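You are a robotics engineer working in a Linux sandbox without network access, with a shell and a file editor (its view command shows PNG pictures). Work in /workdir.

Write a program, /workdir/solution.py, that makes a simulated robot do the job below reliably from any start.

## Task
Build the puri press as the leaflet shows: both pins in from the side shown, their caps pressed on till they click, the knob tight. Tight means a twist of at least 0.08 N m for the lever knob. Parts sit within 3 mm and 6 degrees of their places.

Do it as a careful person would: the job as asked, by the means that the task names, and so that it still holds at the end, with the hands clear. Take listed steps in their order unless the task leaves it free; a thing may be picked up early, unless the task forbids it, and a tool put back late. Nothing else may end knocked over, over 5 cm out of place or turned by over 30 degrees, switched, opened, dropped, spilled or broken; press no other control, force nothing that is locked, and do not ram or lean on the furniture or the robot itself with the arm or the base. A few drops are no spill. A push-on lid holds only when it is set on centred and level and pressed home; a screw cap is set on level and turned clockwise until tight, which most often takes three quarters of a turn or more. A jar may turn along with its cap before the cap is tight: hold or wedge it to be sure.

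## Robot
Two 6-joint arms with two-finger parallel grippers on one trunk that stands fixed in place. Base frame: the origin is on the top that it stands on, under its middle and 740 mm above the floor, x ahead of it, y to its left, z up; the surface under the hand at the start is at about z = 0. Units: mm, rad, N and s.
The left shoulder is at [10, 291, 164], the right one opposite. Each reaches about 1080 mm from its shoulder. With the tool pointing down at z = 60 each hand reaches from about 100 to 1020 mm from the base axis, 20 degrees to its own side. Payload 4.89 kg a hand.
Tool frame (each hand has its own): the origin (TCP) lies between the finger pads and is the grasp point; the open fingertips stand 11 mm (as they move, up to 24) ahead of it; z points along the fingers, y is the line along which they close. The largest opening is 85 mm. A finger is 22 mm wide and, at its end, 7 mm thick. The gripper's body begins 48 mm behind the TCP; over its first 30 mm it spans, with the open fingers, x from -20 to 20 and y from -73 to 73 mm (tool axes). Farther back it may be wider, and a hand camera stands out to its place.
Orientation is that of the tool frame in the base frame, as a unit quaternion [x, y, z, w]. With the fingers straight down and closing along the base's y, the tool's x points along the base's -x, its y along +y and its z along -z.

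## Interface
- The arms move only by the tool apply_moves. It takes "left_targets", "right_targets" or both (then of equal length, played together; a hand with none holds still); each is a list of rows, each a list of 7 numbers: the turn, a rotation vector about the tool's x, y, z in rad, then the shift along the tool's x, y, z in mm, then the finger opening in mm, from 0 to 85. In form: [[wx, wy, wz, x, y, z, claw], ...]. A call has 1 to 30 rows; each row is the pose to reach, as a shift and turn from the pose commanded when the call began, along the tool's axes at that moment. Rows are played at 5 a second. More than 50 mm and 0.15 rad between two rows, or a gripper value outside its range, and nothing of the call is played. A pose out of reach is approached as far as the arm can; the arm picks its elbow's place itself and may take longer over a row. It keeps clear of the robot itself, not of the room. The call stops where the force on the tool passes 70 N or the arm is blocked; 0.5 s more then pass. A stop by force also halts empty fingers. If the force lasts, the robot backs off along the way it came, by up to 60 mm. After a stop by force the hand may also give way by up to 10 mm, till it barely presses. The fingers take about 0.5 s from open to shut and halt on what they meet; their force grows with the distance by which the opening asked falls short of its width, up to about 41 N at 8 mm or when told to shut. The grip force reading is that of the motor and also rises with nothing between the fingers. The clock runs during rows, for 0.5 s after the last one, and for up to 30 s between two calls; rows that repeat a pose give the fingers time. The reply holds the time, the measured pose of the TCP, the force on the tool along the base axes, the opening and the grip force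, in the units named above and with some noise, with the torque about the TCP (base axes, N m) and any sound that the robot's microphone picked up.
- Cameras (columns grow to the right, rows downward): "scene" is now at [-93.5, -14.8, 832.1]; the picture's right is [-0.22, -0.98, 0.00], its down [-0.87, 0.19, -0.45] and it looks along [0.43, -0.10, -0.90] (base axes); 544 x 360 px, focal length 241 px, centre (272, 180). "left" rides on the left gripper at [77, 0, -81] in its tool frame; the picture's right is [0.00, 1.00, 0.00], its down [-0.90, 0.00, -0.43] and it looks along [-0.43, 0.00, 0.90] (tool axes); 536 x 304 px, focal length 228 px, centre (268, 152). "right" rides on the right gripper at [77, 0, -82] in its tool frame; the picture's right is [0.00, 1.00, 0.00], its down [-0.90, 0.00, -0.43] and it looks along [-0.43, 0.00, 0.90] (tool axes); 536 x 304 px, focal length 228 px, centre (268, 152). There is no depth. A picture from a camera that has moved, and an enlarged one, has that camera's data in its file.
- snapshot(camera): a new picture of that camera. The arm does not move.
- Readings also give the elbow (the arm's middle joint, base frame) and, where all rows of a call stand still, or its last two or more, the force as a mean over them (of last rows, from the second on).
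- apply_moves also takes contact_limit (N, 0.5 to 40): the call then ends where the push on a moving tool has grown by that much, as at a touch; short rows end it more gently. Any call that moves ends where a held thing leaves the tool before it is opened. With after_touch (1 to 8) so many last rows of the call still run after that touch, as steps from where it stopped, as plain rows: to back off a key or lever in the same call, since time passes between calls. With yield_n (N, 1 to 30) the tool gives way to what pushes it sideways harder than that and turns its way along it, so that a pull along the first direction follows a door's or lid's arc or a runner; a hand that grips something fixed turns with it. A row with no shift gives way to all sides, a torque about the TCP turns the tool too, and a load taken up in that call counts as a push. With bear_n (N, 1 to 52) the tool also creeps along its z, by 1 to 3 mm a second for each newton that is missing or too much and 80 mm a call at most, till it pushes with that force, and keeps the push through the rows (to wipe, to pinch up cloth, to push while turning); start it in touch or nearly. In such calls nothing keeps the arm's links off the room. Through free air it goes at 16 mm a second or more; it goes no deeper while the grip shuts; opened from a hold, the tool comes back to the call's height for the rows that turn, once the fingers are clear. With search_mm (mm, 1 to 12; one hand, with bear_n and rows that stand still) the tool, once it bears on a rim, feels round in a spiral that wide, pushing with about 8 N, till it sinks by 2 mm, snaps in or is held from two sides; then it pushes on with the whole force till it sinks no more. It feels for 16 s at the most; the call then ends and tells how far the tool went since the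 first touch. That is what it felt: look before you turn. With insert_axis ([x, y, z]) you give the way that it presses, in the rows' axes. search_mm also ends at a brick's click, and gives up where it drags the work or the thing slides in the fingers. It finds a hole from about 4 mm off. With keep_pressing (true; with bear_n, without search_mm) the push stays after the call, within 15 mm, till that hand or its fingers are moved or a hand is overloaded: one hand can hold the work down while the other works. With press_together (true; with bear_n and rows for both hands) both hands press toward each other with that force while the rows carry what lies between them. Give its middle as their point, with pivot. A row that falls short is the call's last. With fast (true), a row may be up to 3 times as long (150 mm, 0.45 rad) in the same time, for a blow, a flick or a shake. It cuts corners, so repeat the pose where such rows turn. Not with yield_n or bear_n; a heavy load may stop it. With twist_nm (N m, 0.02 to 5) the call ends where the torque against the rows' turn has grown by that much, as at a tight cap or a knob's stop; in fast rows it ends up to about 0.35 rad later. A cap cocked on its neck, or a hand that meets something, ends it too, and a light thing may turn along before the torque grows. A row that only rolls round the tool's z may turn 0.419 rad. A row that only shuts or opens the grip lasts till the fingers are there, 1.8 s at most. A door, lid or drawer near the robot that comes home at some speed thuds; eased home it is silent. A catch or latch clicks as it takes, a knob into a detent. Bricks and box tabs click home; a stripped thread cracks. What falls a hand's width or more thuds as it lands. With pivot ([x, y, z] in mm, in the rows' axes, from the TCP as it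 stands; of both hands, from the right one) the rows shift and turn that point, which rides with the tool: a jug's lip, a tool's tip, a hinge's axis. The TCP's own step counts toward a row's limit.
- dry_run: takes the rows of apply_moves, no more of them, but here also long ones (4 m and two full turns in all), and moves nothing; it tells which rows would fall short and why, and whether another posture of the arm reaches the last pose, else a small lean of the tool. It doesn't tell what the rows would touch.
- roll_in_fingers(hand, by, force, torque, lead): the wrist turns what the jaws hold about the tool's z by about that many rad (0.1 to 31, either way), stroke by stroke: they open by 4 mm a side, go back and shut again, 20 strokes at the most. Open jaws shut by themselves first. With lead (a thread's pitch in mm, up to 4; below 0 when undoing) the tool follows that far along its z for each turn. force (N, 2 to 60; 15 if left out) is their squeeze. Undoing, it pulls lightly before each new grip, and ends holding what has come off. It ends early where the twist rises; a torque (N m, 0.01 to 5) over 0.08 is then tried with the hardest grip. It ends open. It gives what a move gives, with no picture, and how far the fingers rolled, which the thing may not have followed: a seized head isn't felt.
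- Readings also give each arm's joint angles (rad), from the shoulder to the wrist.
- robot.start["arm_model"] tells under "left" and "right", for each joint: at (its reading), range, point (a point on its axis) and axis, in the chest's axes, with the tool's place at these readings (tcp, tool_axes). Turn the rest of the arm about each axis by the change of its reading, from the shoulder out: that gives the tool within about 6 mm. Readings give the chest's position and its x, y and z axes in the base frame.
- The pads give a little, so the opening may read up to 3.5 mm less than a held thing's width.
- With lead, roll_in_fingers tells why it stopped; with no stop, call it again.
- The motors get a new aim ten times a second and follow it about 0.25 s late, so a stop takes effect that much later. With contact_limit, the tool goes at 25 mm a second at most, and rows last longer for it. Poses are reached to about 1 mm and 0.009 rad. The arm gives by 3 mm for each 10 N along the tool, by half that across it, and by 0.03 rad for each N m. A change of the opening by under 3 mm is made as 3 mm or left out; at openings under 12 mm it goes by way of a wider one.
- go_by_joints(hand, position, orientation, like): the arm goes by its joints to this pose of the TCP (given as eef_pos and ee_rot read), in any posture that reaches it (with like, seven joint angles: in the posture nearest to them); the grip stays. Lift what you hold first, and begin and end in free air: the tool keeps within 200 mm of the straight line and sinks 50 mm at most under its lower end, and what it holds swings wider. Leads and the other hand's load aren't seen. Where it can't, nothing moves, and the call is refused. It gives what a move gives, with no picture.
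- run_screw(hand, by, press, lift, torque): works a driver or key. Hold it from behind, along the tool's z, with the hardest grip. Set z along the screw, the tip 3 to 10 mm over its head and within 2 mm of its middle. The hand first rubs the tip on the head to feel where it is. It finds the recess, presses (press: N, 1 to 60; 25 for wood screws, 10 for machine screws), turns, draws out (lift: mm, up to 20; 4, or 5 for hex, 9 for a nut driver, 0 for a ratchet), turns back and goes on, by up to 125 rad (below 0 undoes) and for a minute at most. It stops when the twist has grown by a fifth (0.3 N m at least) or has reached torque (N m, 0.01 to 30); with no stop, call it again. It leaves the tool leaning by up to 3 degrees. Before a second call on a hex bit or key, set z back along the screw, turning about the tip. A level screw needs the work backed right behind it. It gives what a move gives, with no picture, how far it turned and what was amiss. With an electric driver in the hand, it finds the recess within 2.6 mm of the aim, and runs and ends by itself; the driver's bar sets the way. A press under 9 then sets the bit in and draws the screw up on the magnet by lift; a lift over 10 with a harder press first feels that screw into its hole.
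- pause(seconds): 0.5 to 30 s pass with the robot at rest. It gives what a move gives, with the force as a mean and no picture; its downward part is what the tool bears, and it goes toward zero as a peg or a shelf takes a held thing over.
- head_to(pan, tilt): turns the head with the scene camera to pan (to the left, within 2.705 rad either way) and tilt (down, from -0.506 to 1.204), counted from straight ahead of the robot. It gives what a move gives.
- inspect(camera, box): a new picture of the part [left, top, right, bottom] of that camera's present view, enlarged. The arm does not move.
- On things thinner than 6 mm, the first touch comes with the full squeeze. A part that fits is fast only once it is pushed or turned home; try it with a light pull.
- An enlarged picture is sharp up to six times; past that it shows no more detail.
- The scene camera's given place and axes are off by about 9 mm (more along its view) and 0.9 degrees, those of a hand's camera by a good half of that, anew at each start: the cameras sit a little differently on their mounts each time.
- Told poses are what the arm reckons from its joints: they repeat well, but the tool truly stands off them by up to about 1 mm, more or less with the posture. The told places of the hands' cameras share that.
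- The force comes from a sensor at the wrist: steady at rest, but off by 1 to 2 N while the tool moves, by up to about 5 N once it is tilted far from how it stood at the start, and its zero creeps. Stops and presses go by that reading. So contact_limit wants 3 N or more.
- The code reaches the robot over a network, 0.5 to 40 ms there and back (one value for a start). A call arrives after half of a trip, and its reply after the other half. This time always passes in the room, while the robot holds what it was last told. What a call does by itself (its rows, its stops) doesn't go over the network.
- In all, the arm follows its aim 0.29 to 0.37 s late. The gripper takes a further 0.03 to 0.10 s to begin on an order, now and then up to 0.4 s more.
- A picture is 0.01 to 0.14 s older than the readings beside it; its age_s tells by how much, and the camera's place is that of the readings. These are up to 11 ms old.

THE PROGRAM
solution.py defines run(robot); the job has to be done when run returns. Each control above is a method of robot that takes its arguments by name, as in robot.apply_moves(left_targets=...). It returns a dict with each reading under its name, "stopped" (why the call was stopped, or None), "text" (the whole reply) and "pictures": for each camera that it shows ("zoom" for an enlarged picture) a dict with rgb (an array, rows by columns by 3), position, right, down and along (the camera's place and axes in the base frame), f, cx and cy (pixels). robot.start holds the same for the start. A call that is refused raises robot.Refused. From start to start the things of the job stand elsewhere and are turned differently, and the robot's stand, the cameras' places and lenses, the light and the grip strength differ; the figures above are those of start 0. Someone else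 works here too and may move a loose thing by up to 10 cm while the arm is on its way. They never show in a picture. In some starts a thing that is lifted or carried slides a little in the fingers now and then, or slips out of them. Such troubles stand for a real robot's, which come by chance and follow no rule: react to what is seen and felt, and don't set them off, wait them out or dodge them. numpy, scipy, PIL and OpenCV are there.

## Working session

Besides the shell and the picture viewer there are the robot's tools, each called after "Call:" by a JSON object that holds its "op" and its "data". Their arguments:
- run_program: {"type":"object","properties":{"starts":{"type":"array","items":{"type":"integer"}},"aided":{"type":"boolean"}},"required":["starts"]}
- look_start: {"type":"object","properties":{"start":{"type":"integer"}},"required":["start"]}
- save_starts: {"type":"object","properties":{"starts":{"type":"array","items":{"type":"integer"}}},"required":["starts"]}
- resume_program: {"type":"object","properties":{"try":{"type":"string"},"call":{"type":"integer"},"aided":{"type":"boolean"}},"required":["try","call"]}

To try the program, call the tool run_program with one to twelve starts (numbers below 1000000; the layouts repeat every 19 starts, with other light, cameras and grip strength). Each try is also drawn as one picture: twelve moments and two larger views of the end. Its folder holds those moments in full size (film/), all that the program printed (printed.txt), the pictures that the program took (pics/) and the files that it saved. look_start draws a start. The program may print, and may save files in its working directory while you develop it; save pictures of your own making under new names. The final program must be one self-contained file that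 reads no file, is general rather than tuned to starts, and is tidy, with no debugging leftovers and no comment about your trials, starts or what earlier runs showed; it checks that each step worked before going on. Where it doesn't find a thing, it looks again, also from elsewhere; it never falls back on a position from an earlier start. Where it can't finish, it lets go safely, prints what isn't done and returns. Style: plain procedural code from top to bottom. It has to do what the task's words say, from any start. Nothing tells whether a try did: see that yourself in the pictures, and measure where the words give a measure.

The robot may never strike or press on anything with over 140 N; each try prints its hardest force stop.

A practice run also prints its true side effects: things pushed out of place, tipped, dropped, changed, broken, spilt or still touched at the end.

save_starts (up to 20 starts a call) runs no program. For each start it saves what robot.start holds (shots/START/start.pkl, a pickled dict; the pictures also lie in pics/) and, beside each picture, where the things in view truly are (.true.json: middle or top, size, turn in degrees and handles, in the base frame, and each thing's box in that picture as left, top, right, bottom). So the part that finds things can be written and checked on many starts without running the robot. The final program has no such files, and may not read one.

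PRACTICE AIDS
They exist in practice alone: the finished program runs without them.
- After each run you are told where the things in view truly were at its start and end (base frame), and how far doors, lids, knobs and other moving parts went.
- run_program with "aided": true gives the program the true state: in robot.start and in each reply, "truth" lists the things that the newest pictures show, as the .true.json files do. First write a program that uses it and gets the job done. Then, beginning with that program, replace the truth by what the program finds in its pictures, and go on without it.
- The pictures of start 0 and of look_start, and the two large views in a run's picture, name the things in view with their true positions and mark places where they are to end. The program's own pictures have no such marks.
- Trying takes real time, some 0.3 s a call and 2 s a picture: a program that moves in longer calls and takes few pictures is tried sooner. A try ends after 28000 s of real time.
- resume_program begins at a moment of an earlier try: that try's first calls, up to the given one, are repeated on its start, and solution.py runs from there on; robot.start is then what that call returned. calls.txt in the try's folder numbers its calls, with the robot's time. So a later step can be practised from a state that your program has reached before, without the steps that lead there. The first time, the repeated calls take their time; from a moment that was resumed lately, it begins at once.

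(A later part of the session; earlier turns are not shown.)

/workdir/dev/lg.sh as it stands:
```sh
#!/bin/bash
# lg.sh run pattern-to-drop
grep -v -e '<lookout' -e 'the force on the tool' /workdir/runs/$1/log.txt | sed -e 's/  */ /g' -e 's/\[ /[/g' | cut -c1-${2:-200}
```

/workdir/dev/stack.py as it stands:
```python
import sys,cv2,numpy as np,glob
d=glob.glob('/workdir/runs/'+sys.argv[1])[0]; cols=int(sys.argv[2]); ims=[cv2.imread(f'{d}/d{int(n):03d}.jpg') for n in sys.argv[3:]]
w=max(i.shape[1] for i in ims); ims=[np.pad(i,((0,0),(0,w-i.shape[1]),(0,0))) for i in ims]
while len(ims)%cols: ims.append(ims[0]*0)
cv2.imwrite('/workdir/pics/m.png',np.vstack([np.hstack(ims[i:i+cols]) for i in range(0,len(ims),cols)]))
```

```bash
cd /workdir; echo == 59; dev/lg.sh 015_start59 170 | sed -n '14,75p' | grep -v -e settle -e '^ [a-z]' 
```

```text
== 59
 63.5 247 build PLATE 0
 101.8 282 <identify plate True [255.6 246.8 17.9] z[-0. -0. 1.] yaw0.0 sh [0.67 0.58] d001
 101.8 284 <plan_pick left [271. 247. 43.] z[0. 0. -1.] x[1. 0. 0.] rest None dry 32
 110.4 294 <identify plate True [255.6 246.8 18.1] z[-0. 0. 1.] yaw-0.2 sh [0.64 0.63 0.64] d002
 117.4 300 <feel left short 0.4 F[-0.3 -0.9 2.3]
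 120.7 305 <pick_up opening 18.0 grip 35.6
 120.7 305 line_up plate
 127.8 318 <measure plate rel [0.72 0.95 47.78] rot [0.01 -0. -0. ] base [232.29 51.25 10.85] -0.13 sh [0.58 0.68 0.59 0.81] off 0.44 inhand [-0.09 -1.25 0.78] 0.008 d003
 130.3 324 <measure plate rel [0.2 -0.1 25.77] rot [-0. -0. 0.01] base [232.36 51.16 11.26] -0.12 sh [0.45 0.65 0.72 0.74] off 0.45 inhand [-0.47 -0.95 0.22] 0.004 d004
 137.7 332 <feel left short 3.3 F[-0.7 -0.2 -3.2]
 137.7 332 <lower left height 0.3 F[-0.7 -0.2 -3.2]
 144.3 340 check plate
 144.3 342 <measure plate rel [0.29 0.24 -0.28] rot [-0.01 0. -0. ] base [232.64 51.13 10.93] -0.04 sh [0.63 0.74 0.78 0.67] off 0.38 d005
 144.3 342 build FAR PIN 0
 163.4 381 <identify far pin True [137.4 194. 24.8] z[0. 1. -0.01] yaw-89.9 sh [0.72 0.69] d006
 165.1 384 <plan_pick left [137. 218. 43.] z[0. 0.19 -0.98] x[0. 0.98 0.19] rest None dry 82
 169.2 389 <identify far pin True [137.3 194.2 24.9] z[0. 1. -0.] yaw-89.8 sh [0.66 0.69 0.61] d007
 173.9 394 <feel left short 0.2 F[-0.1 -0.7 0.7]
 177.2 399 <pick_up opening 15.6 grip 35.5
 177.2 399 line_up far pin
 183.6 412 <measure far pin rel [0.9 -49.23 4.59] rot [-0.01 0. 1. ] base [232.39 51.28 10.64] -0.41 sh [0.35 0.68 0.62 0.47] off 0.72 inhand [-1.35 -0.29 1.08] 0.003 d00
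 186.8 419 <measure far pin rel [-0.35 1.53 58.89] rot [-0. 0.03 1. ] base [232.54 50.74 10.81] -0.22 sh [0.2 0.6 0.59 0.61] off 0.68 inhand [-2.06 -0.45 2.23] -0.026 d00
 196.8 436 <feel left short 0.1 F[1.2 1. -4.5]
 200.3 440 check far pin
 200.3 444 <measure far pin rel [0.35 0.06 7.25] rot [-0.02 0.11 0.99] base [233.01 50.11 11.04] -1.20 sh [0.54 0.68 0.39 0.54] off 0.70 d010
 200.3 444 !! check the far pin doesn't sit right
 200.3 444 !! build the far pin doesn't sit right
 200.3 444 build FAR PIN 1
 200.3 444 overview (0.5,)
 221.6 487 <take_stock d011
 244.4 514 <identify far pin True [326.3 63.1 41.7] z[0.03 1. -0.05] yaw84.6 sh [0.55 0.64] d012
 244.4 518 <plan_pick left [327. 92. 59.] z[-0. -0.05 -1. ] x[0.03 1. -0.05] rest None dry 100
 252.6 528 <identify far pin True [326.1 63.2 41.7] z[0.03 1. -0.05] yaw84.5 sh [0.5 0.67 0.5 ] d013
 262.4 536 <feel left short -0.3 F[-1. -0.7 0. ]
 263.9 539 <pick_up opening 15.6 grip 35.8
 265.1 542 <feel left short 0.2 F[-0.8 1. -0.9]
 272.0 550 check far pin
 272.0 552 <measure far pin rel [0.4 0.96 4.36] rot [-0.02 -0.02 1. ] base [232.64 49.97 10.67] -1.05 sh [0.49 0.74 0.62 0.67] off 0.62 d014
 272.0 552 build FAR CAP 0
 285.4 569 <identify far cap True [209.6 -182.1 26.9] z[0. -1. 0.] yaw-95.8 sh [0.74 0.77] d015
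 285.4 571 <plan_pick right [210. -187. 46.] z[0. -0. -1.] x[0. -1. 0.] rest None dry 110
 292.1 576 <identify far cap True [209.5 -182.3 27.1] z[0. -1. 0.01] yaw-90.9 sh [0.69 0.77 0.68] d016
 296.6 580 <feel right short 0.2 F[0.3 -0.1 0.6]
 299.9 585 <pick_up opening 17.6 grip 35.8
 299.9 585 line_up far cap
 308.5 602 <measure far cap rel [-0.52 51.3 -0.37] rot [0.01 -0.02 1. ] base [233.08 51.05 10.65] -1.77 sh [0.34 0.25 0.52 0.63] off 0.33 inhand [0.07 -0.22 -0.55] -0.017
 311.4 608 <measure far cap rel [-0.24 0.36 15.57] rot [-0.01 0.02 1. ] base [232.88 50.77 10.29] -1.08 sh [0.57 0.41 0.48 0.66] off 0.54 inhand [-0.93 -0.09 -0.41] 0.004
 322.8 629 <feel left short 4.5 F[-0.7 -0.2 -0.3]
 322.8 629 <brace left [327. 106. 54.] z[0. -0.52 -0.85] x[0.02 0.85 -0.52] dry 118
 326.4 636 <feel right short 2.2 F[0.2 -1.4 0.7]
```

View /workdir/runs/015_start41/film.png

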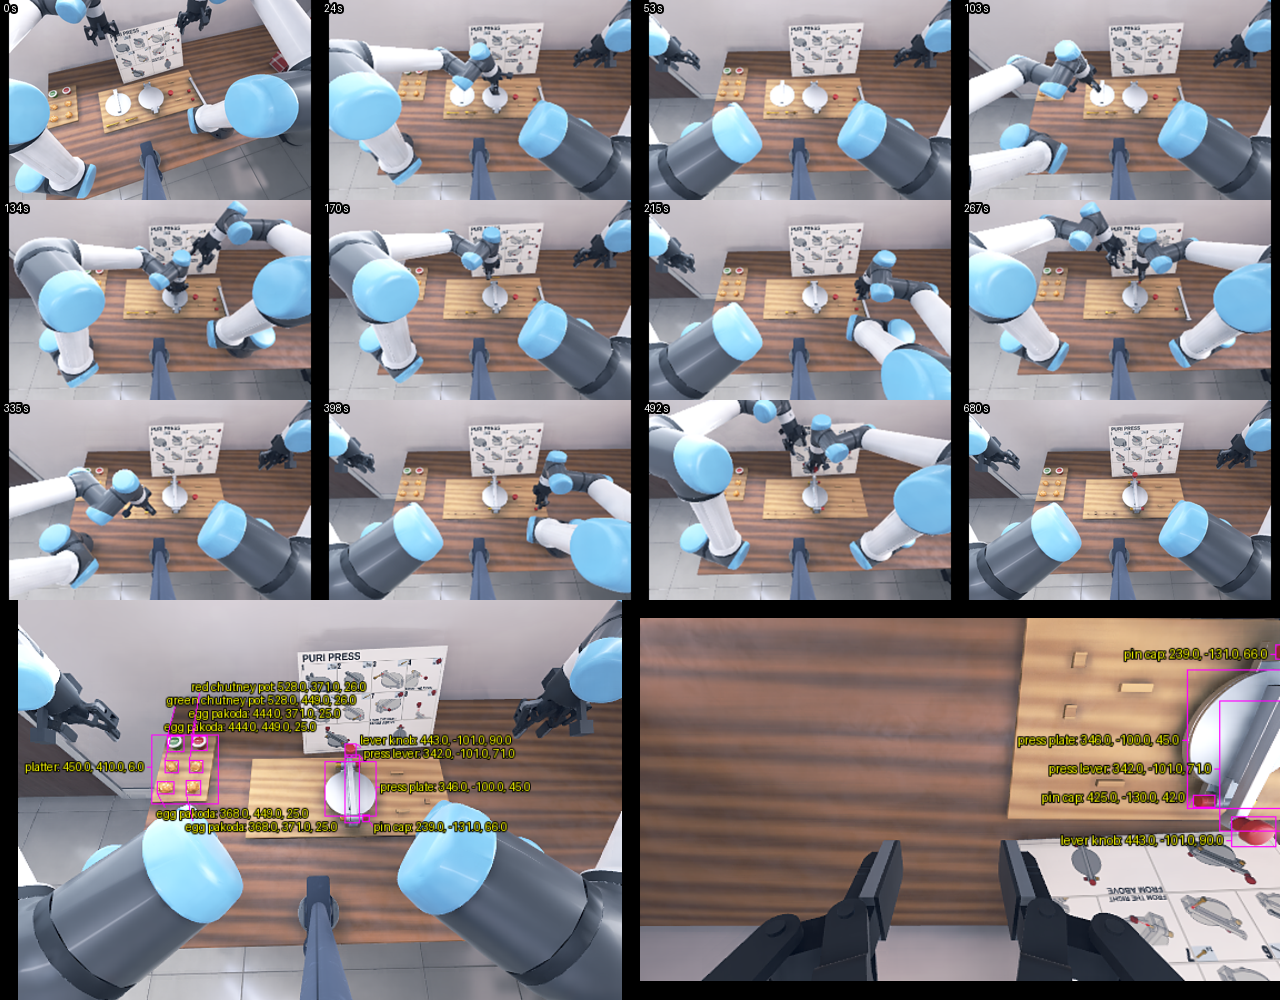

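```bash
cd /workdir; dev/lg.sh 015_start59 170 | awk '/build LEVER 0/{f=1} /build LEVER 2/{f=0} f' | grep -v -e settle -e '^ [a-z]'; dev/lg.sh 015_start41 170 | awk '/build LEVER 0/{f=1} /line_up lever/{f=0} f'; python dev/stack.py 015_start59 1 9 10 20
```

```text
 342.5 668 build LEVER 0
 361.6 696 <identify lever True [199. -142.9 18.3] z[-0. 0.01 1. ] yaw2.7 sh [0.69 0.63] d020
 361.6 703 <plan_pick right [176. -144. 37.] z[0. -0.01 -1. ] x[-1. -0.05 -0. ] rest None dry 127
 372.6 710 <identify lever True [199. -142.8 18.4] z[-0. 0. 1.] yaw2.7 sh [0.69 0.65 0.75] d021
 377.4 714 <feel right short 6.1 F[0. -0.1 1.7]
 378.8 716 !! pick_up the fingers met something on their way to the lever
 378.8 716 !! build the fingers met something on their way to the lever
 378.8 716 build LEVER 1
 378.8 716 overview (0.5,)
 393.6 751 <take_stock d022
 415.8 779 <identify lever True [199.1 -142.7 18.5] z[0. 0. 1.] yaw2.6 sh [0.69 0.62] d023
 415.8 785 <plan_pick right [176. -144. 37.] z[-0. -0. -1.] x[-1. -0.05 0. ] rest None dry 141
 427.0 801 <identify lever True [199. -142.6 18.6] z[-0. 0. 1.] yaw2.6 sh [0.69 0.62 0.74] d024
 441.0 816 <feel right short 5.8 F[0.7 -0.3 1.8]
 442.4 818 !! pick_up the fingers met something on their way to the lever
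 442.4 818 !! build the fingers met something on their way to the lever
 267.3 565 build LEVER 0
 285.7 584 <identify lever True [290.3 -383.3 18.7] z[0. -0.02 1. ] yaw3.7 sh [0.73 0.66] d016
 285.7 585 <plan_pick right [271. -385. 37.] z[-0.2 0.01 -0.98] x[-0.98 -0.07 0.2 ] rest None dry 128
 290.5 591 <identify lever True [290.1 -383.4 19. ] z[0. -0.02 1. ] yaw3.7 sh [0.7 0.67 0.73] d017
 295.4 595 <feel right short -0.4 F[-0.5 -0.7 2.3]
 299.0 602 <pick_up opening 16.0 grip 26.2
```

View /workdir/pics/m.png

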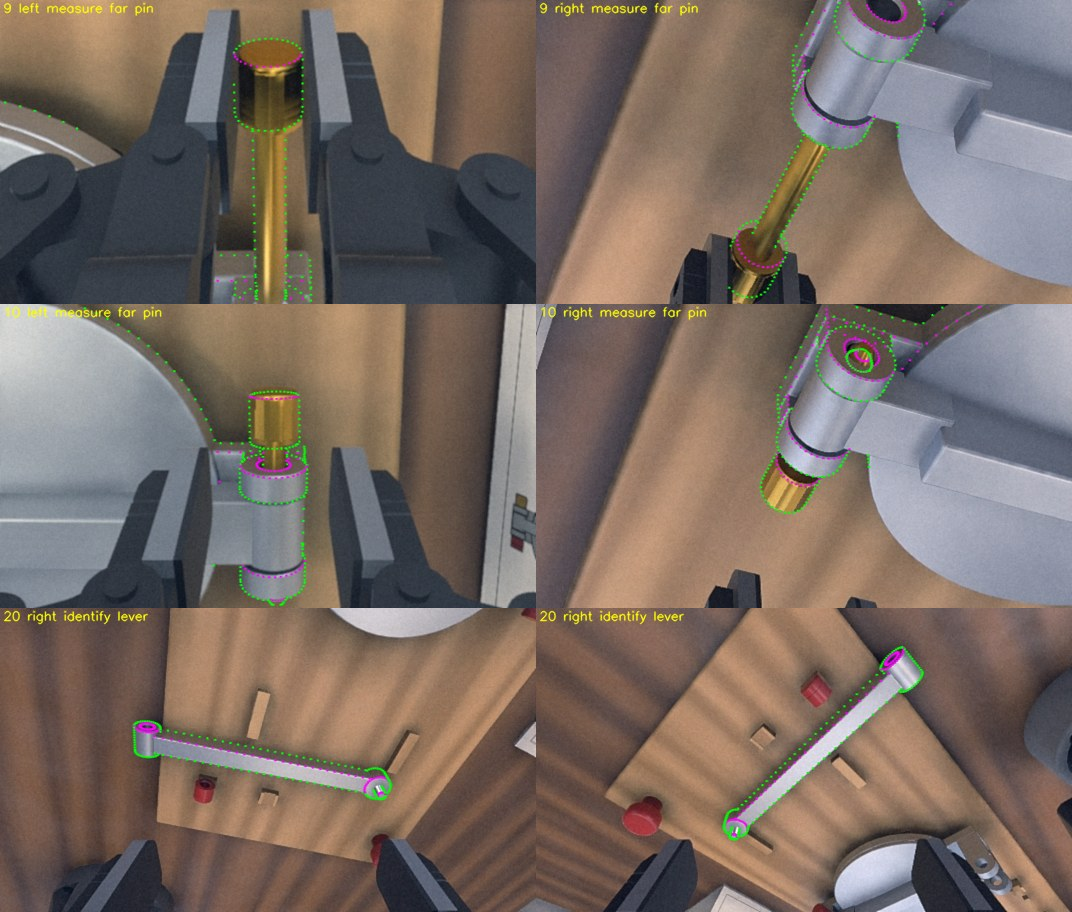

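```bash
cd /workdir; dev/lg.sh 015_start24 230 | awk '/build FAR CAP 0/{f=1} f' | grep -v -e settle -e '^ [a-z]' -e '!! build' | head -64
```

```text
 191.7 401 build FAR CAP 0
 207.4 424 <identify far cap True [309.1 -283.8 28.4] z[0.01 -1. -0. ] yaw89.6 sh [0.74 0.77] d011
 207.4 427 <plan_pick right [309. -289. 47.] z[-0. 0. -1.] x[0.01 -1. -0. ] rest None dry 90
 214.3 432 <identify far cap True [309.2 -283.8 28.5] z[0.01 -1. -0.01] yaw90.2 sh [0.74 0.74 0.72] d012
 219.0 437 <feel right short -0.2 F[0.4 -0.4 0.5]
 222.3 442 <pick_up opening 17.5 grip 33.1
 222.3 442 line_up far cap
 231.2 461 <measure far cap rel [-0.79 46.71 3.82] rot [0.02 0.79 0.61] base [331.89 -50.6 12.33] -0.19 sh [0.64 0.57 0.43 0.44] off 0.50 inhand [2.69 0.85 4.04] 0.913 d013
 235.5 473 <measure far cap rel [-1.27 6.57 24.18] rot [-0.04 -0.52 0.85] base [332.91 -50.12 12.64] 0.21 sh [0.7 0.28 0.58 0.66] off 0.61 inhand [1.84 0.35 -5.92] 0.365 d014
 239.7 484 <measure far cap rel [-0.18 -1.08 15.75] rot [0. -0.03 1. ] base [332.53 -49.78 12.54] 0.37 sh [0.55 0.36 0.45 0.59] off 0.61 inhand [0.98 0.16 -5.68] 0.337 d015
 251.8 507 <feel left short 4.7 F[0. 0.5 -0.1]
 251.8 507 <brace left [425. 7. 59.] z[0.01 -0.39 -0.92] x[-0. 0.92 -0.39] dry 98
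 254.1 513 <feel right short 8.7 F[0.3 1.1 1.6]
 256.8 519 build FAR CAP 1
 256.8 519 overview (0.5,)
 268.1 541 <take_stock d016
 268.1 541 line_up far cap
 274.2 554 <measure far cap rel [-1.41 54.17 7.92] rot [-0.07 0.35 0.93] base [333.59 -48.96 12.99] 3.69 sh [0.5 0.41 0.35 0.46] off 0.39 inhand [1.98 0.06 -5.41] 0.353 d017
 277.8 562 <measure far cap rel [0.67 -0.85 6.14] rot [0.01 0.3 0.95] base [333.49 -48.64 12.09] 2.19 sh [0.6 0.51 0.61 0.48] off 0.33 inhand [-4.57 -0.19 -1.07] 0.661 d018
 281.5 570 <measure far cap rel [0.19 -2.29 16.87] rot [0. 0.12 0.99] base [333.43 -48.39 12.29] 2.36 sh [0.6 0.54 0.43 0.43] off 0.58 inhand [-3.14 -0.6 0.15] 0.795 d019
 284.8 578 <measure far cap rel [0.14 -0.26 15.35] rot [0. 0.14 0.99] base [333.53 -48.53 12.63] 2.33 sh [0.56 0.3 0.52 0.26] off 0.30 inhand [-2.79 -0.67 0.94] 0.928 d020
 287.1 584 !! line_up the right hand didn't get where it was sent
 287.1 584 build FAR CAP 2
 287.1 584 overview (1.0,)
 296.4 622 <take_stock d021
 296.4 640 put_down far cap
 310.6 645 !! put_down the right hand didn't get where it was sent
 310.6 645 build FAR CAP 3
 310.6 645 overview (0.0,)
 316.4 664 <take_stock d022
 316.4 664 line_up far cap
 331.0 687 <measure far cap rel [-0.35 59.84 -1.09] rot [-0.02 -0.39 0.92] base [334. -48.88 11.66] 2.18 sh [0.64 0.52 0.69 0.6 ] off 0.80 inhand [-0.41 0.06 -9.89] -0.397 d023
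 333.9 691 <take_note None ['right hand out of reach, approached as far as the arm can: row 5 (row 5: the arm would meet the other arm; short by 5.0 mm and 0.0 rad)'] FL[0.2 0.7 -0.2] FR[-1.1 0.8 0.5]
 333.9 691 !! line_up the right hand didn't get where it was sent
 333.9 691 build FAR CAP 4
 333.9 691 overview (0.5,)
 343.4 710 <take_stock d024
 343.4 711 put_down far cap
 351.6 725 <feel right short 9.9 F[-0.8 0. 1.2]
 351.6 725 <lower right height -5.1 F[-0.8 0. 1.2]
 367.4 746 <identify far cap True [379.4 181.8 21.5] z[-0. -1. -0.02] yaw90.2 sh [0.81 0.65] d025
 372.4 752 <plan_pick right [379. 176. 40.] z[0. 0.02 -1. ] x[-0. -1. -0.02] rest None dry 133
 378.0 760 <identify far cap True [379.4 181.9 21.6] z[-0.01 -1. -0.02] yaw90.0 sh [0.75 0.7 0.74] d026
 382.7 764 <feel right short 0.2 F[-0.1 0.3 0.9]
 386.1 768 <pick_up opening 18.2 grip 32.6
 386.1 768 line_up far cap
 393.2 783 <measure far cap rel [0.35 48.96 -1.64] rot [-0. 0. 1.] base [334.16 -48.96 12.02] 2.16 sh [0.64 0.55 0.64 0.7 ] off 0.54 inhand [-1.75 -0.35 -0.12] 0.003 d027
 396.2 790 <measure far cap rel [0.29 -0.52 15.9 ] rot [-0. 0.02 1. ] base [333.94 -49.05 12.25] 2.21 sh [0.66 0.56 0.66 0.68] off 0.40 inhand [-1.54 -0.25 0.21] 0.019 d028
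 408.2 814 <feel left short 6.3 F[0.4 0.6 -0.3]
 408.2 814 <brace left [425. 14. 55.] z[0.02 -0.52 -0.85] x[-0.04 0.85 -0.52] dry 141
 411.7 821 <feel right short 1.7 F[-0.1 -0.6 0.1]
 417.1 834 <take_note None ['heard: snap'] FL[-0.5 17.9 0.8] FR[0.7 -16.3 2.4]
 418.2 837 <squeeze True FL[0.1 9.7 0.1] FR[-0.1 -8.2 0.1]
 430.5 856 check far cap
 430.5 859 <measure far cap rel [0.05 0.06 1.22] rot [0. -0.01 1. ] base [334.25 -50.48 12.2 ] 1.82 sh [0.61 0.59 0.87 0.73] off 0.42 d029
 430.5 859 build LEVER 0
 450.0 884 <identify lever True [301.2 -194.7 26.9] z[0.05 0.01 1. ] yaw-167.1 sh [0.75 0.75] d030
 450.0 885 <plan_pick right [324. -189. 45.] z[-0.05 -0.01 -1. ] x[0.97 0.22 -0.05] rest None dry 150
 457.8 894 <identify lever True [301. -194.7 27. ] z[0.05 0.02 1. ] yaw-167.1 sh [0.76 0.73 0.71] d031
 462.7 898 <feel right short 0.2 F[-0.3 0.1 0. ]
 466.0 904 !! take_note the lever slipped out of the fingers
 466.0 904 !! pick_up the lever slipped out of the fingers
 466.0 904 build LEVER 1
 466.0 904 overview (0.5,)
```

```bash
cd /workdir; python dev/stack.py 015_start24 2 13 14 15 17 18 19 20 23; cp pics/m.png pics/m1.png; python dev/stack.py 015_start24 1 31 32; dev/lg.sh 015_start24 230 | awk '/build LEVER 1/{f=1} f' | head -12; tail -32 runs/015_start24/calls.txt | head -2; grep -n -i -A3 -B3 'left the tool' runs/015_start24/log.txt | head
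```

```text
 466.0 904 build LEVER 1
 466.0 904 overview (0.5,)
 466.0 915 !! overview the right hand has no clear way
 466.0 915 !! take_stock the right hand has no clear way
 466.0 915 !! build the right hand has no clear way
 466.0 915 build LEVER 2
 466.0 915 overview (1.0,)
 466.0 927 !! overview the right hand has no clear way
 466.0 927 !! take_stock the right hand has no clear way
 466.0 927 !! build the right hand has no clear way
 466.0 927 build LEVER 3
 466.0 927 overview (0.0,)
505 487.2 s dry_run
506 487.4 s dry_run[ WARN:0@0.009] global loadsave.cpp:275 findDecoder imread_('/workdir/runs/015_start24/d032.jpg'): can't open/read file: check file path/integrity
Traceback (most recent call last):
  File "/workdir/dev/stack.py", line 3, in <module>
    w=max(i.shape[1] for i in ims); ims=[np.pad(i,((0,0),(0,w-i.shape[1]),(0,0))) for i in ims]
  File "/workdir/dev/stack.py", line 3, in <genexpr>
    w=max(i.shape[1] for i in ims); ims=[np.pad(i,((0,0),(0,w-i.shape[1]),(0,0))) for i in ims]
          ^^^^^^^
AttributeError: 'NoneType' object has no attribute 'shape'
```

View /workdir/pics/m1.png

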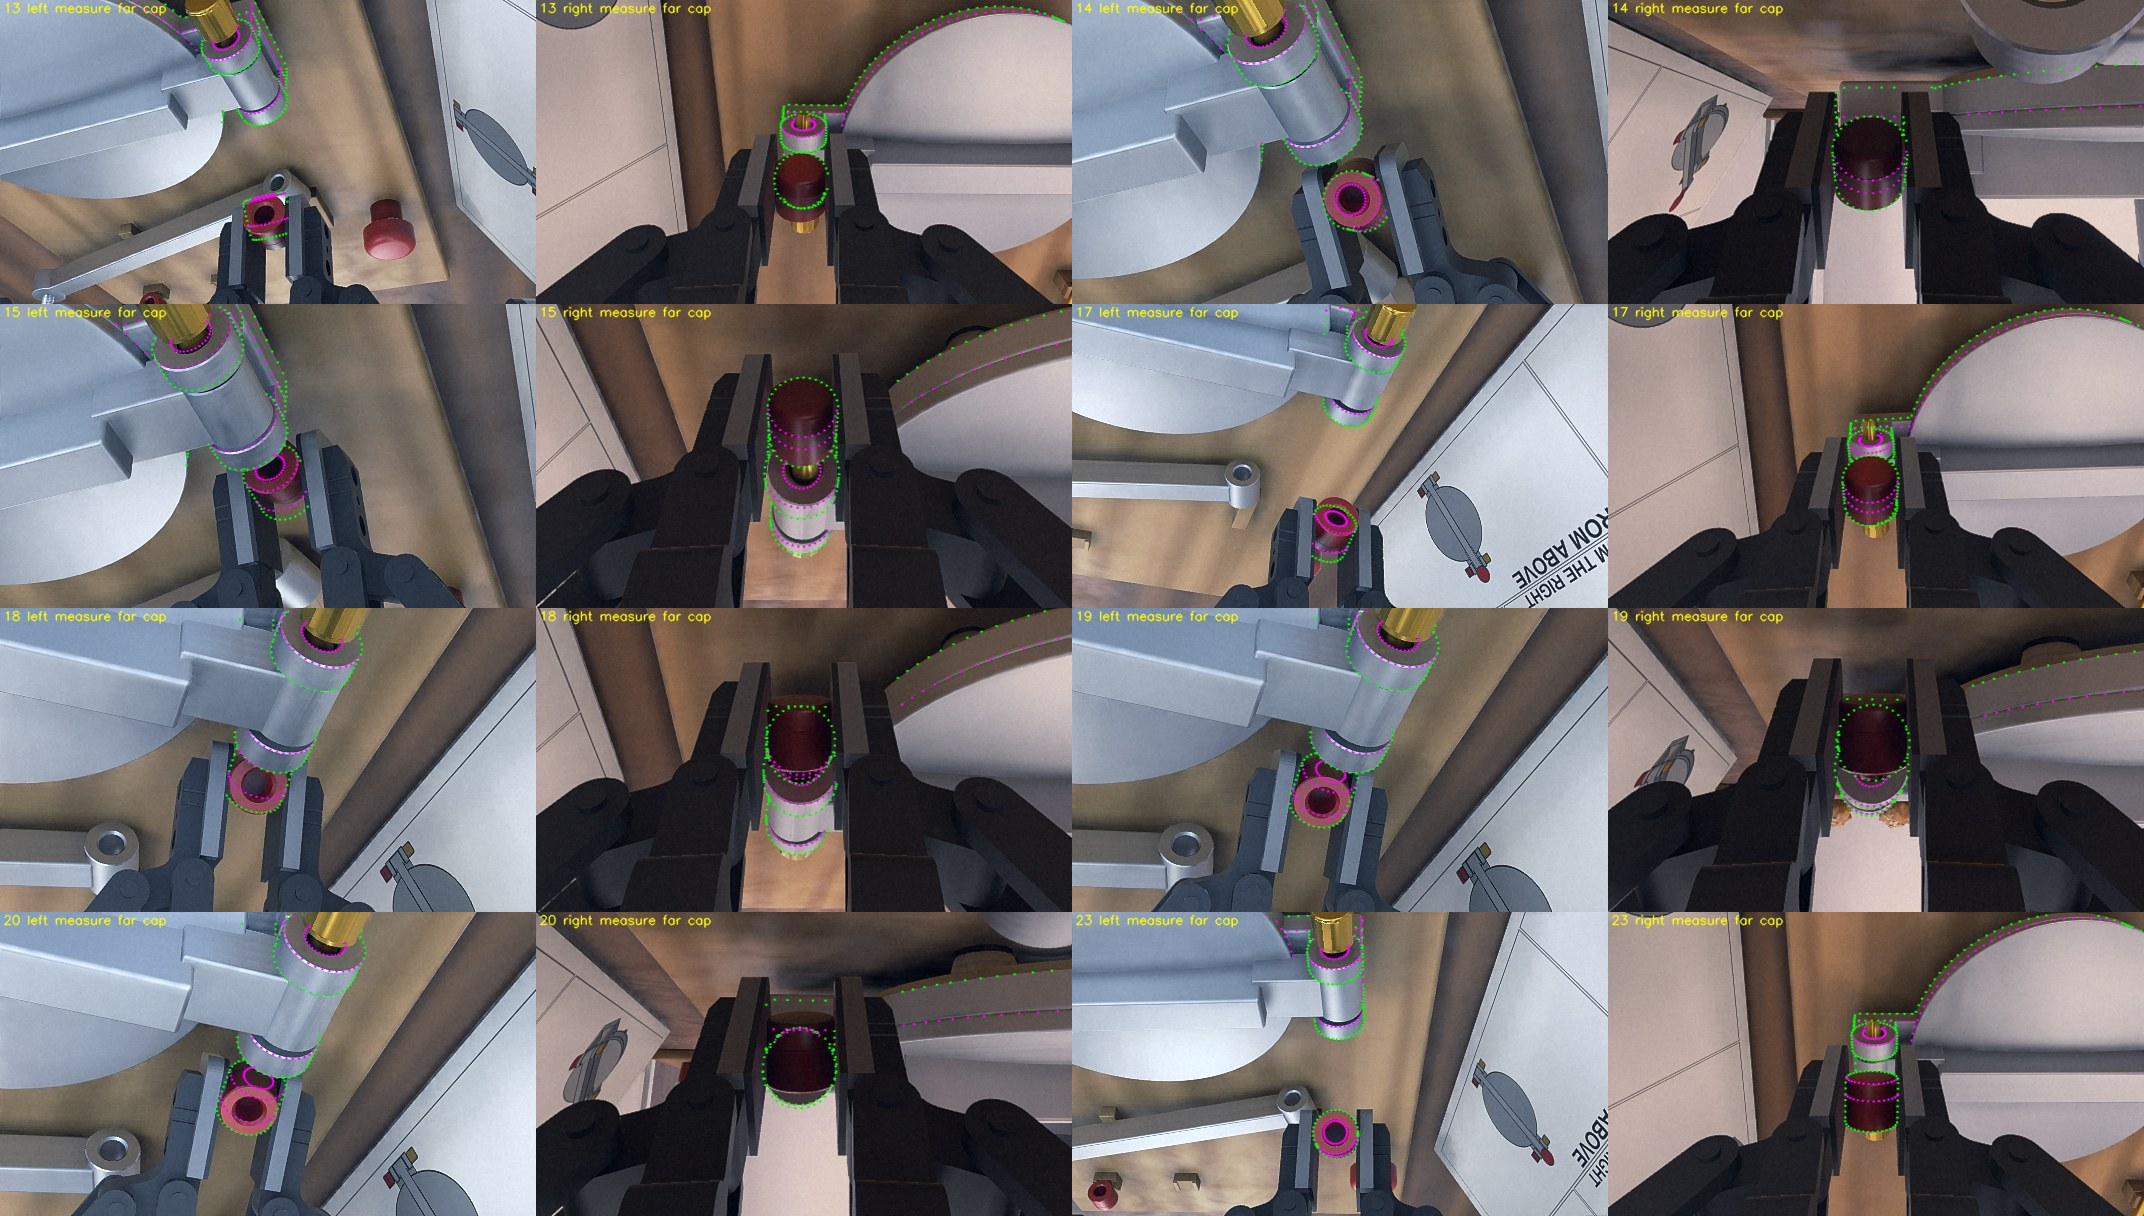

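View /workdir/runs/015_start24/film.png

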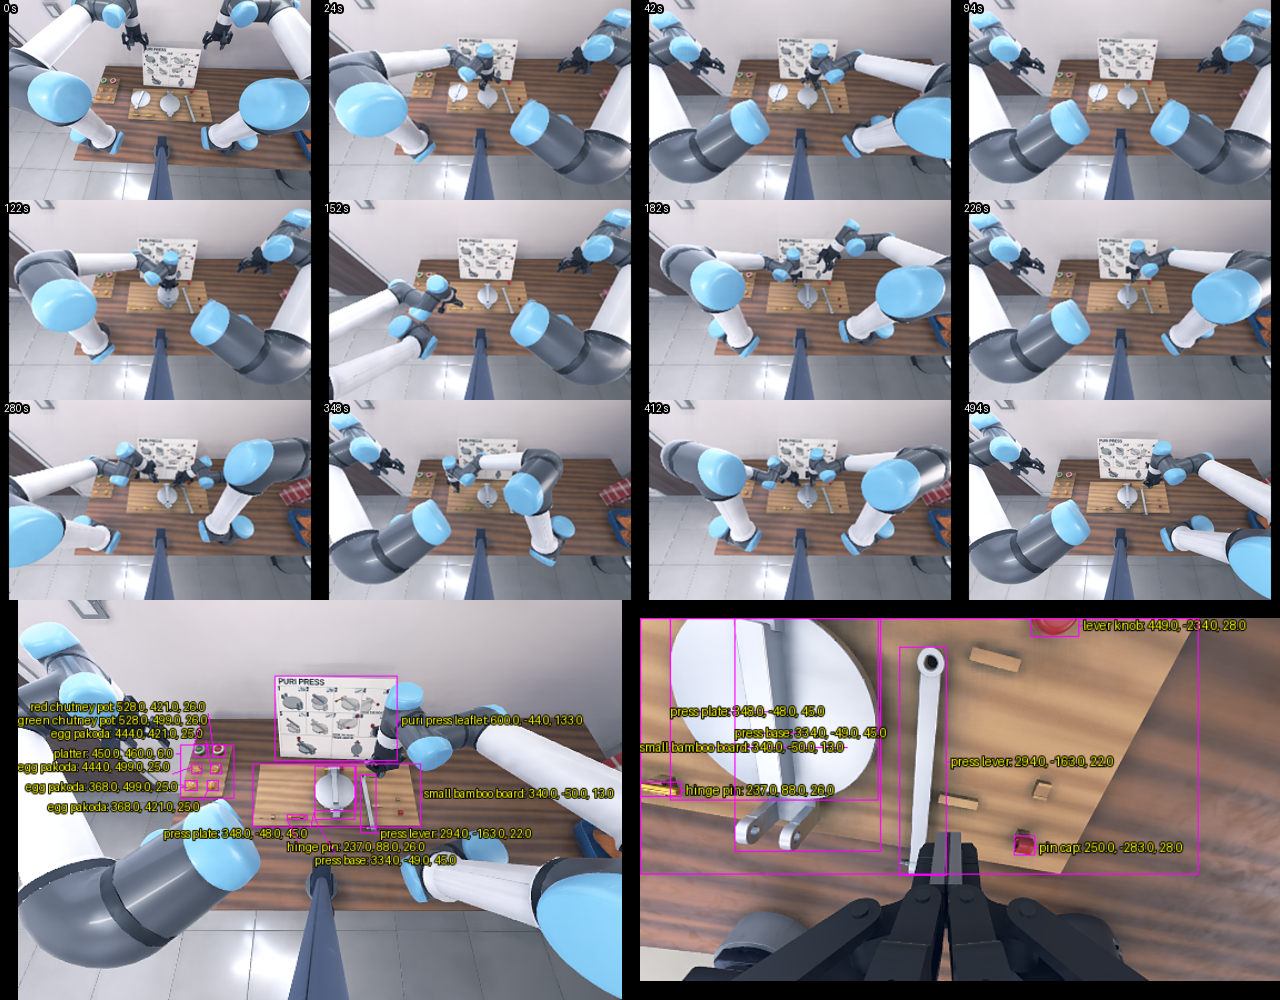

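```bash
cd /workdir; dev/lg.sh 015_start44 210 | awk '/build FAR CAP 0/{f=1} /build LEVER 0/{f=0} /build NEAR CAP 0/{f=1} f' | grep -v -e settle -e '^ [a-z]' -e '!! build' -e overview -e take_stock -e '<feel' -e '<brace' -e squeeze -e line_up -e 'check ' | cut -c1-190; dev/lg.sh 015_start46 200 | grep -B1 -A8 "plate isn't where" | grep -v '^ [a-z]' | head -8
```

```text
 186.3 400 build FAR CAP 0
 201.9 427 <identify far cap True [209.4 -283.1 28.1] z[0.01 -1. -0.03] yaw90.5 sh [0.69 0.72] d011
 207.2 433 !! plan_pick no hand can get at the far cap
 207.2 433 build FAR CAP 1
 242.2 489 <identify far cap True [209.5 -283.1 28.8] z[-0. -1. 0.] yaw-126.5 sh [0.67 0.69] d013
 242.2 490 <plan_pick right [215. -288. 47.] z[-0.31 0. -0.95] x[-0. -1. 0.] rest None dry 117
 247.0 496 <identify far cap True [209.6 -283.2 28.7] z[-0. -1. -0.] yaw117.0 sh [0.62 0.78 0.68] d014
 254.8 506 <pick_up opening 17.9 grip 30.9
 260.8 519 <measure far cap rel [1.29 50.8 -0.11] rot [0. 0.01 1. ] base [231.99 -50.07 12.1 ] -0.07 sh [0.6 0.7 0.69 0.74] off 0.22 inhand [-1.27 -0.19 -0.08] 0.006 d015
 263.1 524 <measure far cap rel [0.07 -0.64 16. ] rot [-0. 0. 1.] base [232.02 -50.27 12.34] -0.04 sh [0.6 0.53 0.6 0.74] off 0.39 inhand [-0.74 -0.17 -0.04] 0.008 d016
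 282.2 568 <take_note None ['heard: snap'] FL[0.4 18.5 3.7] FR[-1.6 -19.3 3.9]
 297.4 591 <measure far cap rel [0.38 0.26 1.21] rot [-0.01 0.03 1. ] base [231.66 -50.88 12.55] -0.52 sh [0.81 0.59 0.81 0.72] off 0.35 d017
 395.3 740 build NEAR CAP 0
 399.4 812 !! lookout the right camera has nowhere to look from
 399.4 812 build NEAR CAP 1
 402.5 815 <take_note None ["right hand out of reach, approached as far as the arm can: row 5 (row 5: the arm would meet the robot's body; short by 4.0 mm and 0.017 rad)"] FL[0.6 -0.6 0.7] F
 402.5 815 build NEAR CAP 2
 439.9 875 <identify near cap True [270.1 -332.6 24.8] z[0.08 -0.05 1. ] yaw89.1 sh [0.65 0.62] d029
 446.6 882 !! plan_pick no hand can get at the near cap
 446.6 882 build NEAR CAP 3
 466.5 909 <identify near cap True [269.8 -330.2 28.1] z[0.06 0.05 1. ] yaw-171.9 sh [0.47 0.37] d031
 470.6 916 !! plan_pick no hand can get at the near cap
 470.6 916 build NEAR CAP 4
 490.9 949 <identify near cap False [267.9 -330.3 27.7] z[0.05 0.05 1. ] yaw-171.9 sh [0.21 0. ] d033
 522.5 1000 <identify near cap True [149.3 -282.9 28.6] z[0. -1. 0.] yaw-90.7 sh [0.57 0.58] d034
 522.5 1006 <plan_pick right [149. -281. 46.] z[0. -0.39 -0.92] x[0. -0.92 0.39] rest [249. 134. 39.] z[0. -0.38 -0.92] x[-0. -0.92 0.38] dry 311
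 529.0 1011 <identify near cap True [149.4 -283.1 28.7] z[0. -1. 0.] yaw-91.1 sh [0.5 0.72 0.71] d035
 536.8 1021 <pick_up opening 17.6 grip 30.7
 536.8 1021 put_down near cap
 544.3 1036 <lower right height -0.5 F[0.7 0.3 0.9]
 559.6 1055 <identify near cap True [249.8 131.1 21.1] z[0.02 -1. -0.03] yaw-90.8 sh [0.8 0.52] d036
 562.8 1059 <plan_pick right [250. 126. 40.] z[-0. 0.03 -1. ] x[0.02 -1. -0.03] rest None dry 321
 568.1 1065 <identify near cap True [249.7 131.2 21.5] z[0.01 -1. -0.03] yaw-90.9 sh [0.68 0.46 0.65] d037
 575.9 1076 <pick_up opening 17.6 grip 31.3
 582.3 1091 <measure near cap rel [0.6 49.53 -0.94] rot [0. -0.01 1. ] base [232.48 -50.65 12.4 ] -0.43 sh [0.71 0.68 0.71 0.74] off 0.34 inhand [-0.78 -0.35 0.22] -0.000 d038
 584.8 1097 <measure near cap rel [0.47 0.03 16.35] rot [-0. -0.01 1. ] base [232.56 -50.66 12.78] -0.42 sh [0.69 0.58 0.67 0.69] off 0.39 inhand [-0.68 -0.09 0.08] -0.014 d039
 605.0 1143 <take_note None ['heard: snap'] FL[0.7 17.8 5.2] FR[-0.2 -13.6 2.4]
 618.5 1169 <measure near cap rel [-0.22 0.68 1.04] rot [0. -0.04 1. ] base [232.19 -51.99 12.92] 0.42 sh [0.69 0.68 0.9 0.79] off 0.42 d040
 618.5 1169 build KNOB 0
 635.2 1190 <identify knob True [262.3 -330.7 29.6] z[-0.01 0.01 1. ] yaw18.8 sh [0.73 0.82] d041
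 635.2 1198 <plan_pick right [265. -331. 42.] z[-0.19 0.02 -0.98] x[-0.96 0.2 0.19] rest [251. 134. 44.] z[-0.11 -0.16 -0.98] x[-0.58 -0.79 0.2 ] dry 372
 640.5 1204 <identify knob True [262.3 -330.6 29.9] z[-0.01 0.01 1. ] yaw14.1 sh [0.81 0.86 0.86] d042
 648.2 1216 <pick_up opening 31.7 grip 31.4
 648.2 1216 put_down knob
 656.1 1228 <lower right height -1.9 F[0. 0. 0.5]
 671.4 1246 <identify knob True [248.4 129.9 29.8] z[-0.01 -0. 1. ] yaw53.7 sh [0.82 0.82] d043
 672.9 1248 <plan_pick left [248. 130. 43.] z[0.01 0. -1. ] x[-0.78 0.63 -0.01] rest None dry 382
 676.1 1257 <identify knob True [248.3 130. 29.7] z[-0.01 -0. 1. ] yaw70.9 sh [0.84 0.73 0. ] d044
 676.1 1257 !! pick_up the knob isn't where it was
 676.1 1257 build KNOB 1
 710.4 1303 <identify knob True [190.5 179.6 30.1] z[-0.01 -0. 1. ] yaw14.1 sh [0.84 0.84] d046
 710.4 1303 <plan_pick left [190. 180. 43.] z[0.01 0. -1. ] x[-0.83 0.55 -0.01] rest None dry 396
 714.2 1308 <identify knob True [190.5 179.7 30.2] z[-0.01 -0. 1. ] yaw14.1 sh [0.76 0.88 0.81] d047
 721.9 1318 <pick_up opening 31.7 grip 30.5
 729.1 1331 <measure knob rel [-0.43 -0.74 52.87] rot [0.01 0. 1. ] base [232.19 -51.99 12.92] 0.42 sh [0.66 0.67 0.72 0.75] off 0.53 inhand [0.35 -0.1 -0.47] 0.005 d048
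 731.1 1334 <measure knob rel [0.52 0.02 17.5 ] rot [0.01 0.02 1. ] base [232.19 -51.99 12.92] 0.42 sh [0.69 0.71 0.78 0.85] off 0.92 inhand [0.7 -0.03 -0.09] -0.002 d049
 735.8 1341 <lower left height 7.7 F[-0.3 -1.5 1.1]
 900.6 1558 <take_note the twist at the wrist rose to the torque asked for [] FL[-0.1 -0.8 0.3] FR[-0.7 -0.7 0. ]
 906.1 1567 <measure knob rel [-0.11 -0.02 0.35] rot [0.01 0.01 1. ] base [232.19 -51.99 12.92] 0.42 sh [0.6 0.76 0.87 0.87] off 0.18 d050
 913.4 1574 end
 106.4 279 <identify plate True [376.8 188. 18.9] z[-0. -0. 1.] yaw106.7 sh [0.66 0.61 0.08] d002
 106.4 279 !! pick_up the plate isn't where it was
 106.4 279 !! build the plate isn't where it was
 106.4 279 build PLATE 1
 106.4 279 overview (0.5,)
 125.8 306 <take_stock d003
```

```bash
cd /workdir; sed -e 's/  */ /g' runs/015_start44/log.txt | awk '/build FAR CAP 0/{f=1} /plan_pick right/{f=0} /build NEAR CAP 0/{f=1} /build NEAR CAP 3/{f=0} f' | grep -v '^ [a-z]' | cut -c1-250; python dev/stack.py 015_start44 1 28 29 34
```

```text
 186.3 400 build FAR CAP 0
 197.8 415 <lookout right [ 197. -264. 150.] z[ 0.12 -0.17 -0.98] x[-0.57 0.79 -0.21] dry 94
 201.9 422 <lookout right [ 219. -271. 151.] z[-0.06 -0.07 -1. ] x[-0.7 -0.71 0.09] dry 99
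 201.9 427 <identify far cap True [ 209.4 -283.1 28.1] z[ 0.01 -1. -0.03] yaw90.5 sh [0.69 0.72] d011
 207.2 433 !! plan_pick no hand can get at the far cap
 207.2 433 !! build no hand can get at the far cap
 207.2 433 build FAR CAP 1
 207.2 433 overview (0.5,)
 212.3 439 <lookout left [193. 142. 330.] z[-0.04 0.02 -1. ] x[-0.88 0.48 0.05] dry 102
 217.4 446 <lookout right [ 193. -242. 330.] z[-0.04 -0.02 -1. ] x[-0.88 -0.48 0.04] dry 105
 219.7 466 <take_stock d012
 237.8 482 <lookout right [ 205. -264. 147.] z[ 0.05 -0.2 -0.98] x[-0.26 0.94 -0.21] dry 108
 242.2 488 <lookout right [ 220. -271. 149.] z[-0.06 -0.07 -1. ] x[-0.7 -0.71 0.09] dry 113
 242.2 489 <identify far cap True [ 209.5 -283.1 28.8] z[-0. -1. 0.] yaw-126.5 sh [0.67 0.69] d013
 395.3 740 build NEAR CAP 0
 399.4 812 !! lookout the right camera has nowhere to look from
 399.4 812 !! build the right camera has nowhere to look from
 399.4 812 build NEAR CAP 1
 399.4 812 overview (0.5,)
 402.5 815 <take_note None ["right hand out of reach, approached as far as the arm can: row 5 (row 5: the arm would meet the robot's body; short by 4.0 mm and 0.017 rad)"] FL[ 0.6 -0.6 0.7] FR[-0.5 0.3 -0.9]
 402.5 815 !! overview the right hand didn't get where it was sent
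 402.5 815 !! take_stock the right hand didn't get where it was sent
 402.5 815 !! build the right hand didn't get where it was sent
 402.5 815 build NEAR CAP 2
 402.5 815 overview (1.0,)
 409.6 823 <lookout left [178. 207. 316.] z[ 0.08 -0.13 -0.99] x[-0.54 0.83 -0.15] dry 241
 415.4 830 <lookout right [ 158. -335. 286.] z[-0.13 -0.21 -0.97] x[-0.53 -0.81 0.24] dry 245
 418.3 850 <take_stock d028
 435.5 864 <lookout right [ 269. -314. 134.] z[ 0.05 -0.2 -0.98] x[-0.26 0.94 -0.2 ] dry 248
 439.9 871 <lookout right [ 238. -372. 103.] z[-0.13 -0.14 -0.98] x[-0.68 -0.7 0.19] dry 251
 439.9 875 <identify near cap True [ 270.1 -332.6 24.8] z[ 0.08 -0.05 1. ] yaw89.1 sh [0.65 0.62] d029
 446.6 882 !! plan_pick no hand can get at the near cap
 446.6 882 !! build no hand can get at the near cap
```

View /workdir/pics/m.png

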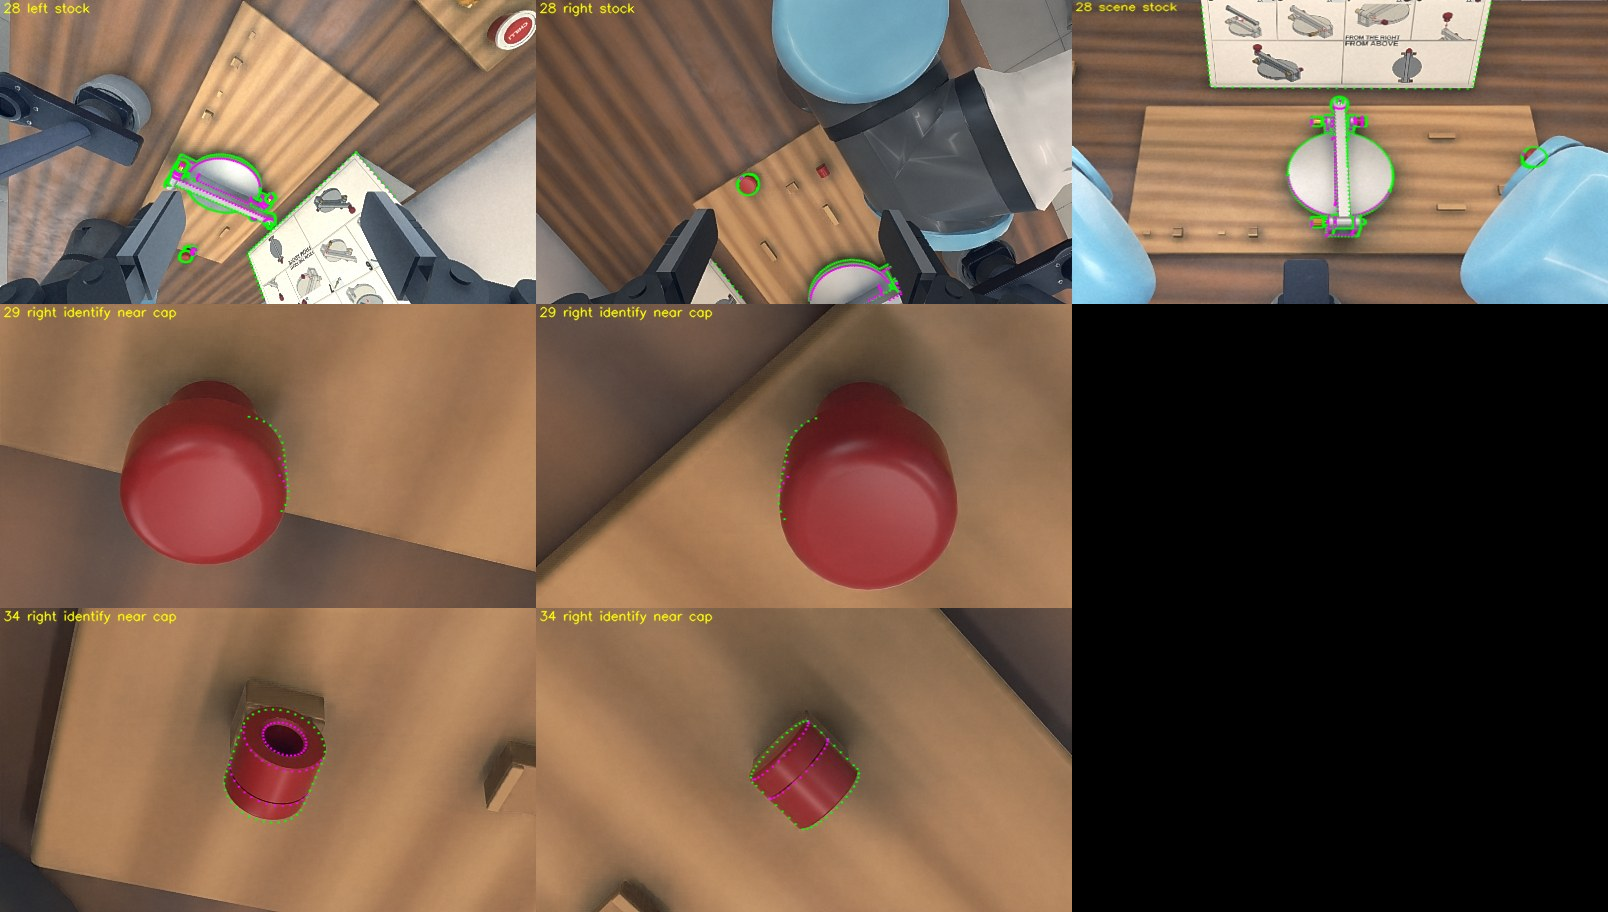

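```bash
cd /workdir; sed -e 's/  */ /g' runs/015_start44/log.txt | sed -n '/take_stock d000/,/build PLATE/p' | cut -c1-90; python dev/stack.py 015_start44 1 0 12; grep -h -o "fall short.*" runs/*/printed.txt | head -3 | cut -c1-400; grep -h "measure knob\|twist\|lower" runs/015_start{38,41}/log.txt | sed -e 's/  */ /g' | tail -12 | cut -c1-170
```

```text
 63.5 220 <take_stock d000
 leaflet [415.1 -58. 7.5] z[0. 0. 1.] yaw-0.6 0.74
 base [232.4 -50.5 31.9] z[-0. -0. 1.] yaw-0.1 0.65
 lever [ 242.5 -205.6 27.6] z[-0. -0.01 1. ] yaw-0.0 0.65
 plate [248.8 131.7 17.1] z[-0.01 -0. 1. ] yaw81.9 0.71
 far pin [137. 196.9 26. ] z[ 0. 1. -0.01] yaw-90.6 0.62
 near pin [136.7 92.8 25.1] z[0.02 1. 0.01] yaw88.6 0.58
 knob [ 261.7 -330.7 31.8] z[-0.01 0.01 1. ] yaw18.8 0.69
 far cap [ 208.8 -281.8 29.6] z[ 0.08 -0.12 -0.99] yaw18.3 0.60
 near cap [ 209.4 -291.3 20.3] z[ 0.05 -0.02 -1. ] yaw28.9 0.53
 63.5 220 build PLATE 0
fall short: row 1, 2 (row 1: the arm would meet the robot's body; short by 83.0 mm and 0.541 rad; no clear posture reaches the last pose from here)
fall short': "row 1, 2 (row 1: the arm would meet the robot's body; short by 83.0 mm and 0.541 rad; no clear posture reaches the last pose from here)", 'pictures': {}}
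fall short: row 1, 2 (row 1: the arm would meet the robot's body; short by 80.0 mm and 0.506 rad; no clear posture reaches the last pose from here)
 490.9 887 <measure knob rel [-0.65 1.02 53.89] rot [ 0.01 -0.01 1. ] base [330.22 -51.93 13.18] 1.16 sh [0.61 0.61 0.71 0.75] off 0.51 inhand [ 0.31 0.33 -0.66] -0.000 d
 492.9 892 <measure knob rel [ 0.27 0.29 16.64] rot [ 0. -0. 1.] base [330.22 -51.93 13.18] 1.16 sh [0.65 0.68 0.72 0.75] off 0.30 inhand [ 0.54 0.11 -0.44] 0.006 d035
 498.0 901 <lower right height 7.3 F[0.2 0.2 0.3]
 666.5 1177 <take_note the twist at the wrist rose to the torque asked for [] FL[-0.6 0.9 -0.9] FR[ 0.2 0. -0.7]
 669.4 1184 <measure knob rel [-0.03 0.31 0.13] rot [-0.02 0. 1. ] base [330.22 -51.93 13.18] 1.16 sh [0.64 0.49 0.81 0.9 ] off 0.87 d036
 133.5 323 <lower left height 0.0 F[ 0.4 0.2 -1.5]
 315.8 629 <lower right height -0.0 F[ 0.3 0.9 -0.8]
 491.8 914 <measure knob rel [-0.55 2.81 51.1 ] rot [-0.01 -0. 1. ] base [331.05 -98.89 11.52] 0.73 sh [0.74 0.64 0.89 0.81] off 0.45 inhand [ 0.36 0.96 -1.19] -0.010 d03
 493.5 917 <measure knob rel [ 0. -0.7 17.54] rot [0. 0.01 1. ] base [331.05 -98.89 11.52] 0.73 sh [0.72 0.67 0.85 0.8 ] off 0.63 inhand [ 0.34 0.74 -0.55] -0.003 d035
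 498.2 924 <lower right height 7.8 F[-0.7 0.7 2. ]
 666.4 1190 <take_note the twist at the wrist rose to the torque asked for [] FL[-1.7 0.6 -0.4] FR[ 0.8 -0.2 0. ]
 671.4 1199 <measure knob rel [-0.65 -0.46 -0.54] rot [-0.01 -0.02 1. ] base [331.05 -98.89 11.52] 0.73 sh [0.67 0.33 0.86 0.91] off 0.81 d036
```

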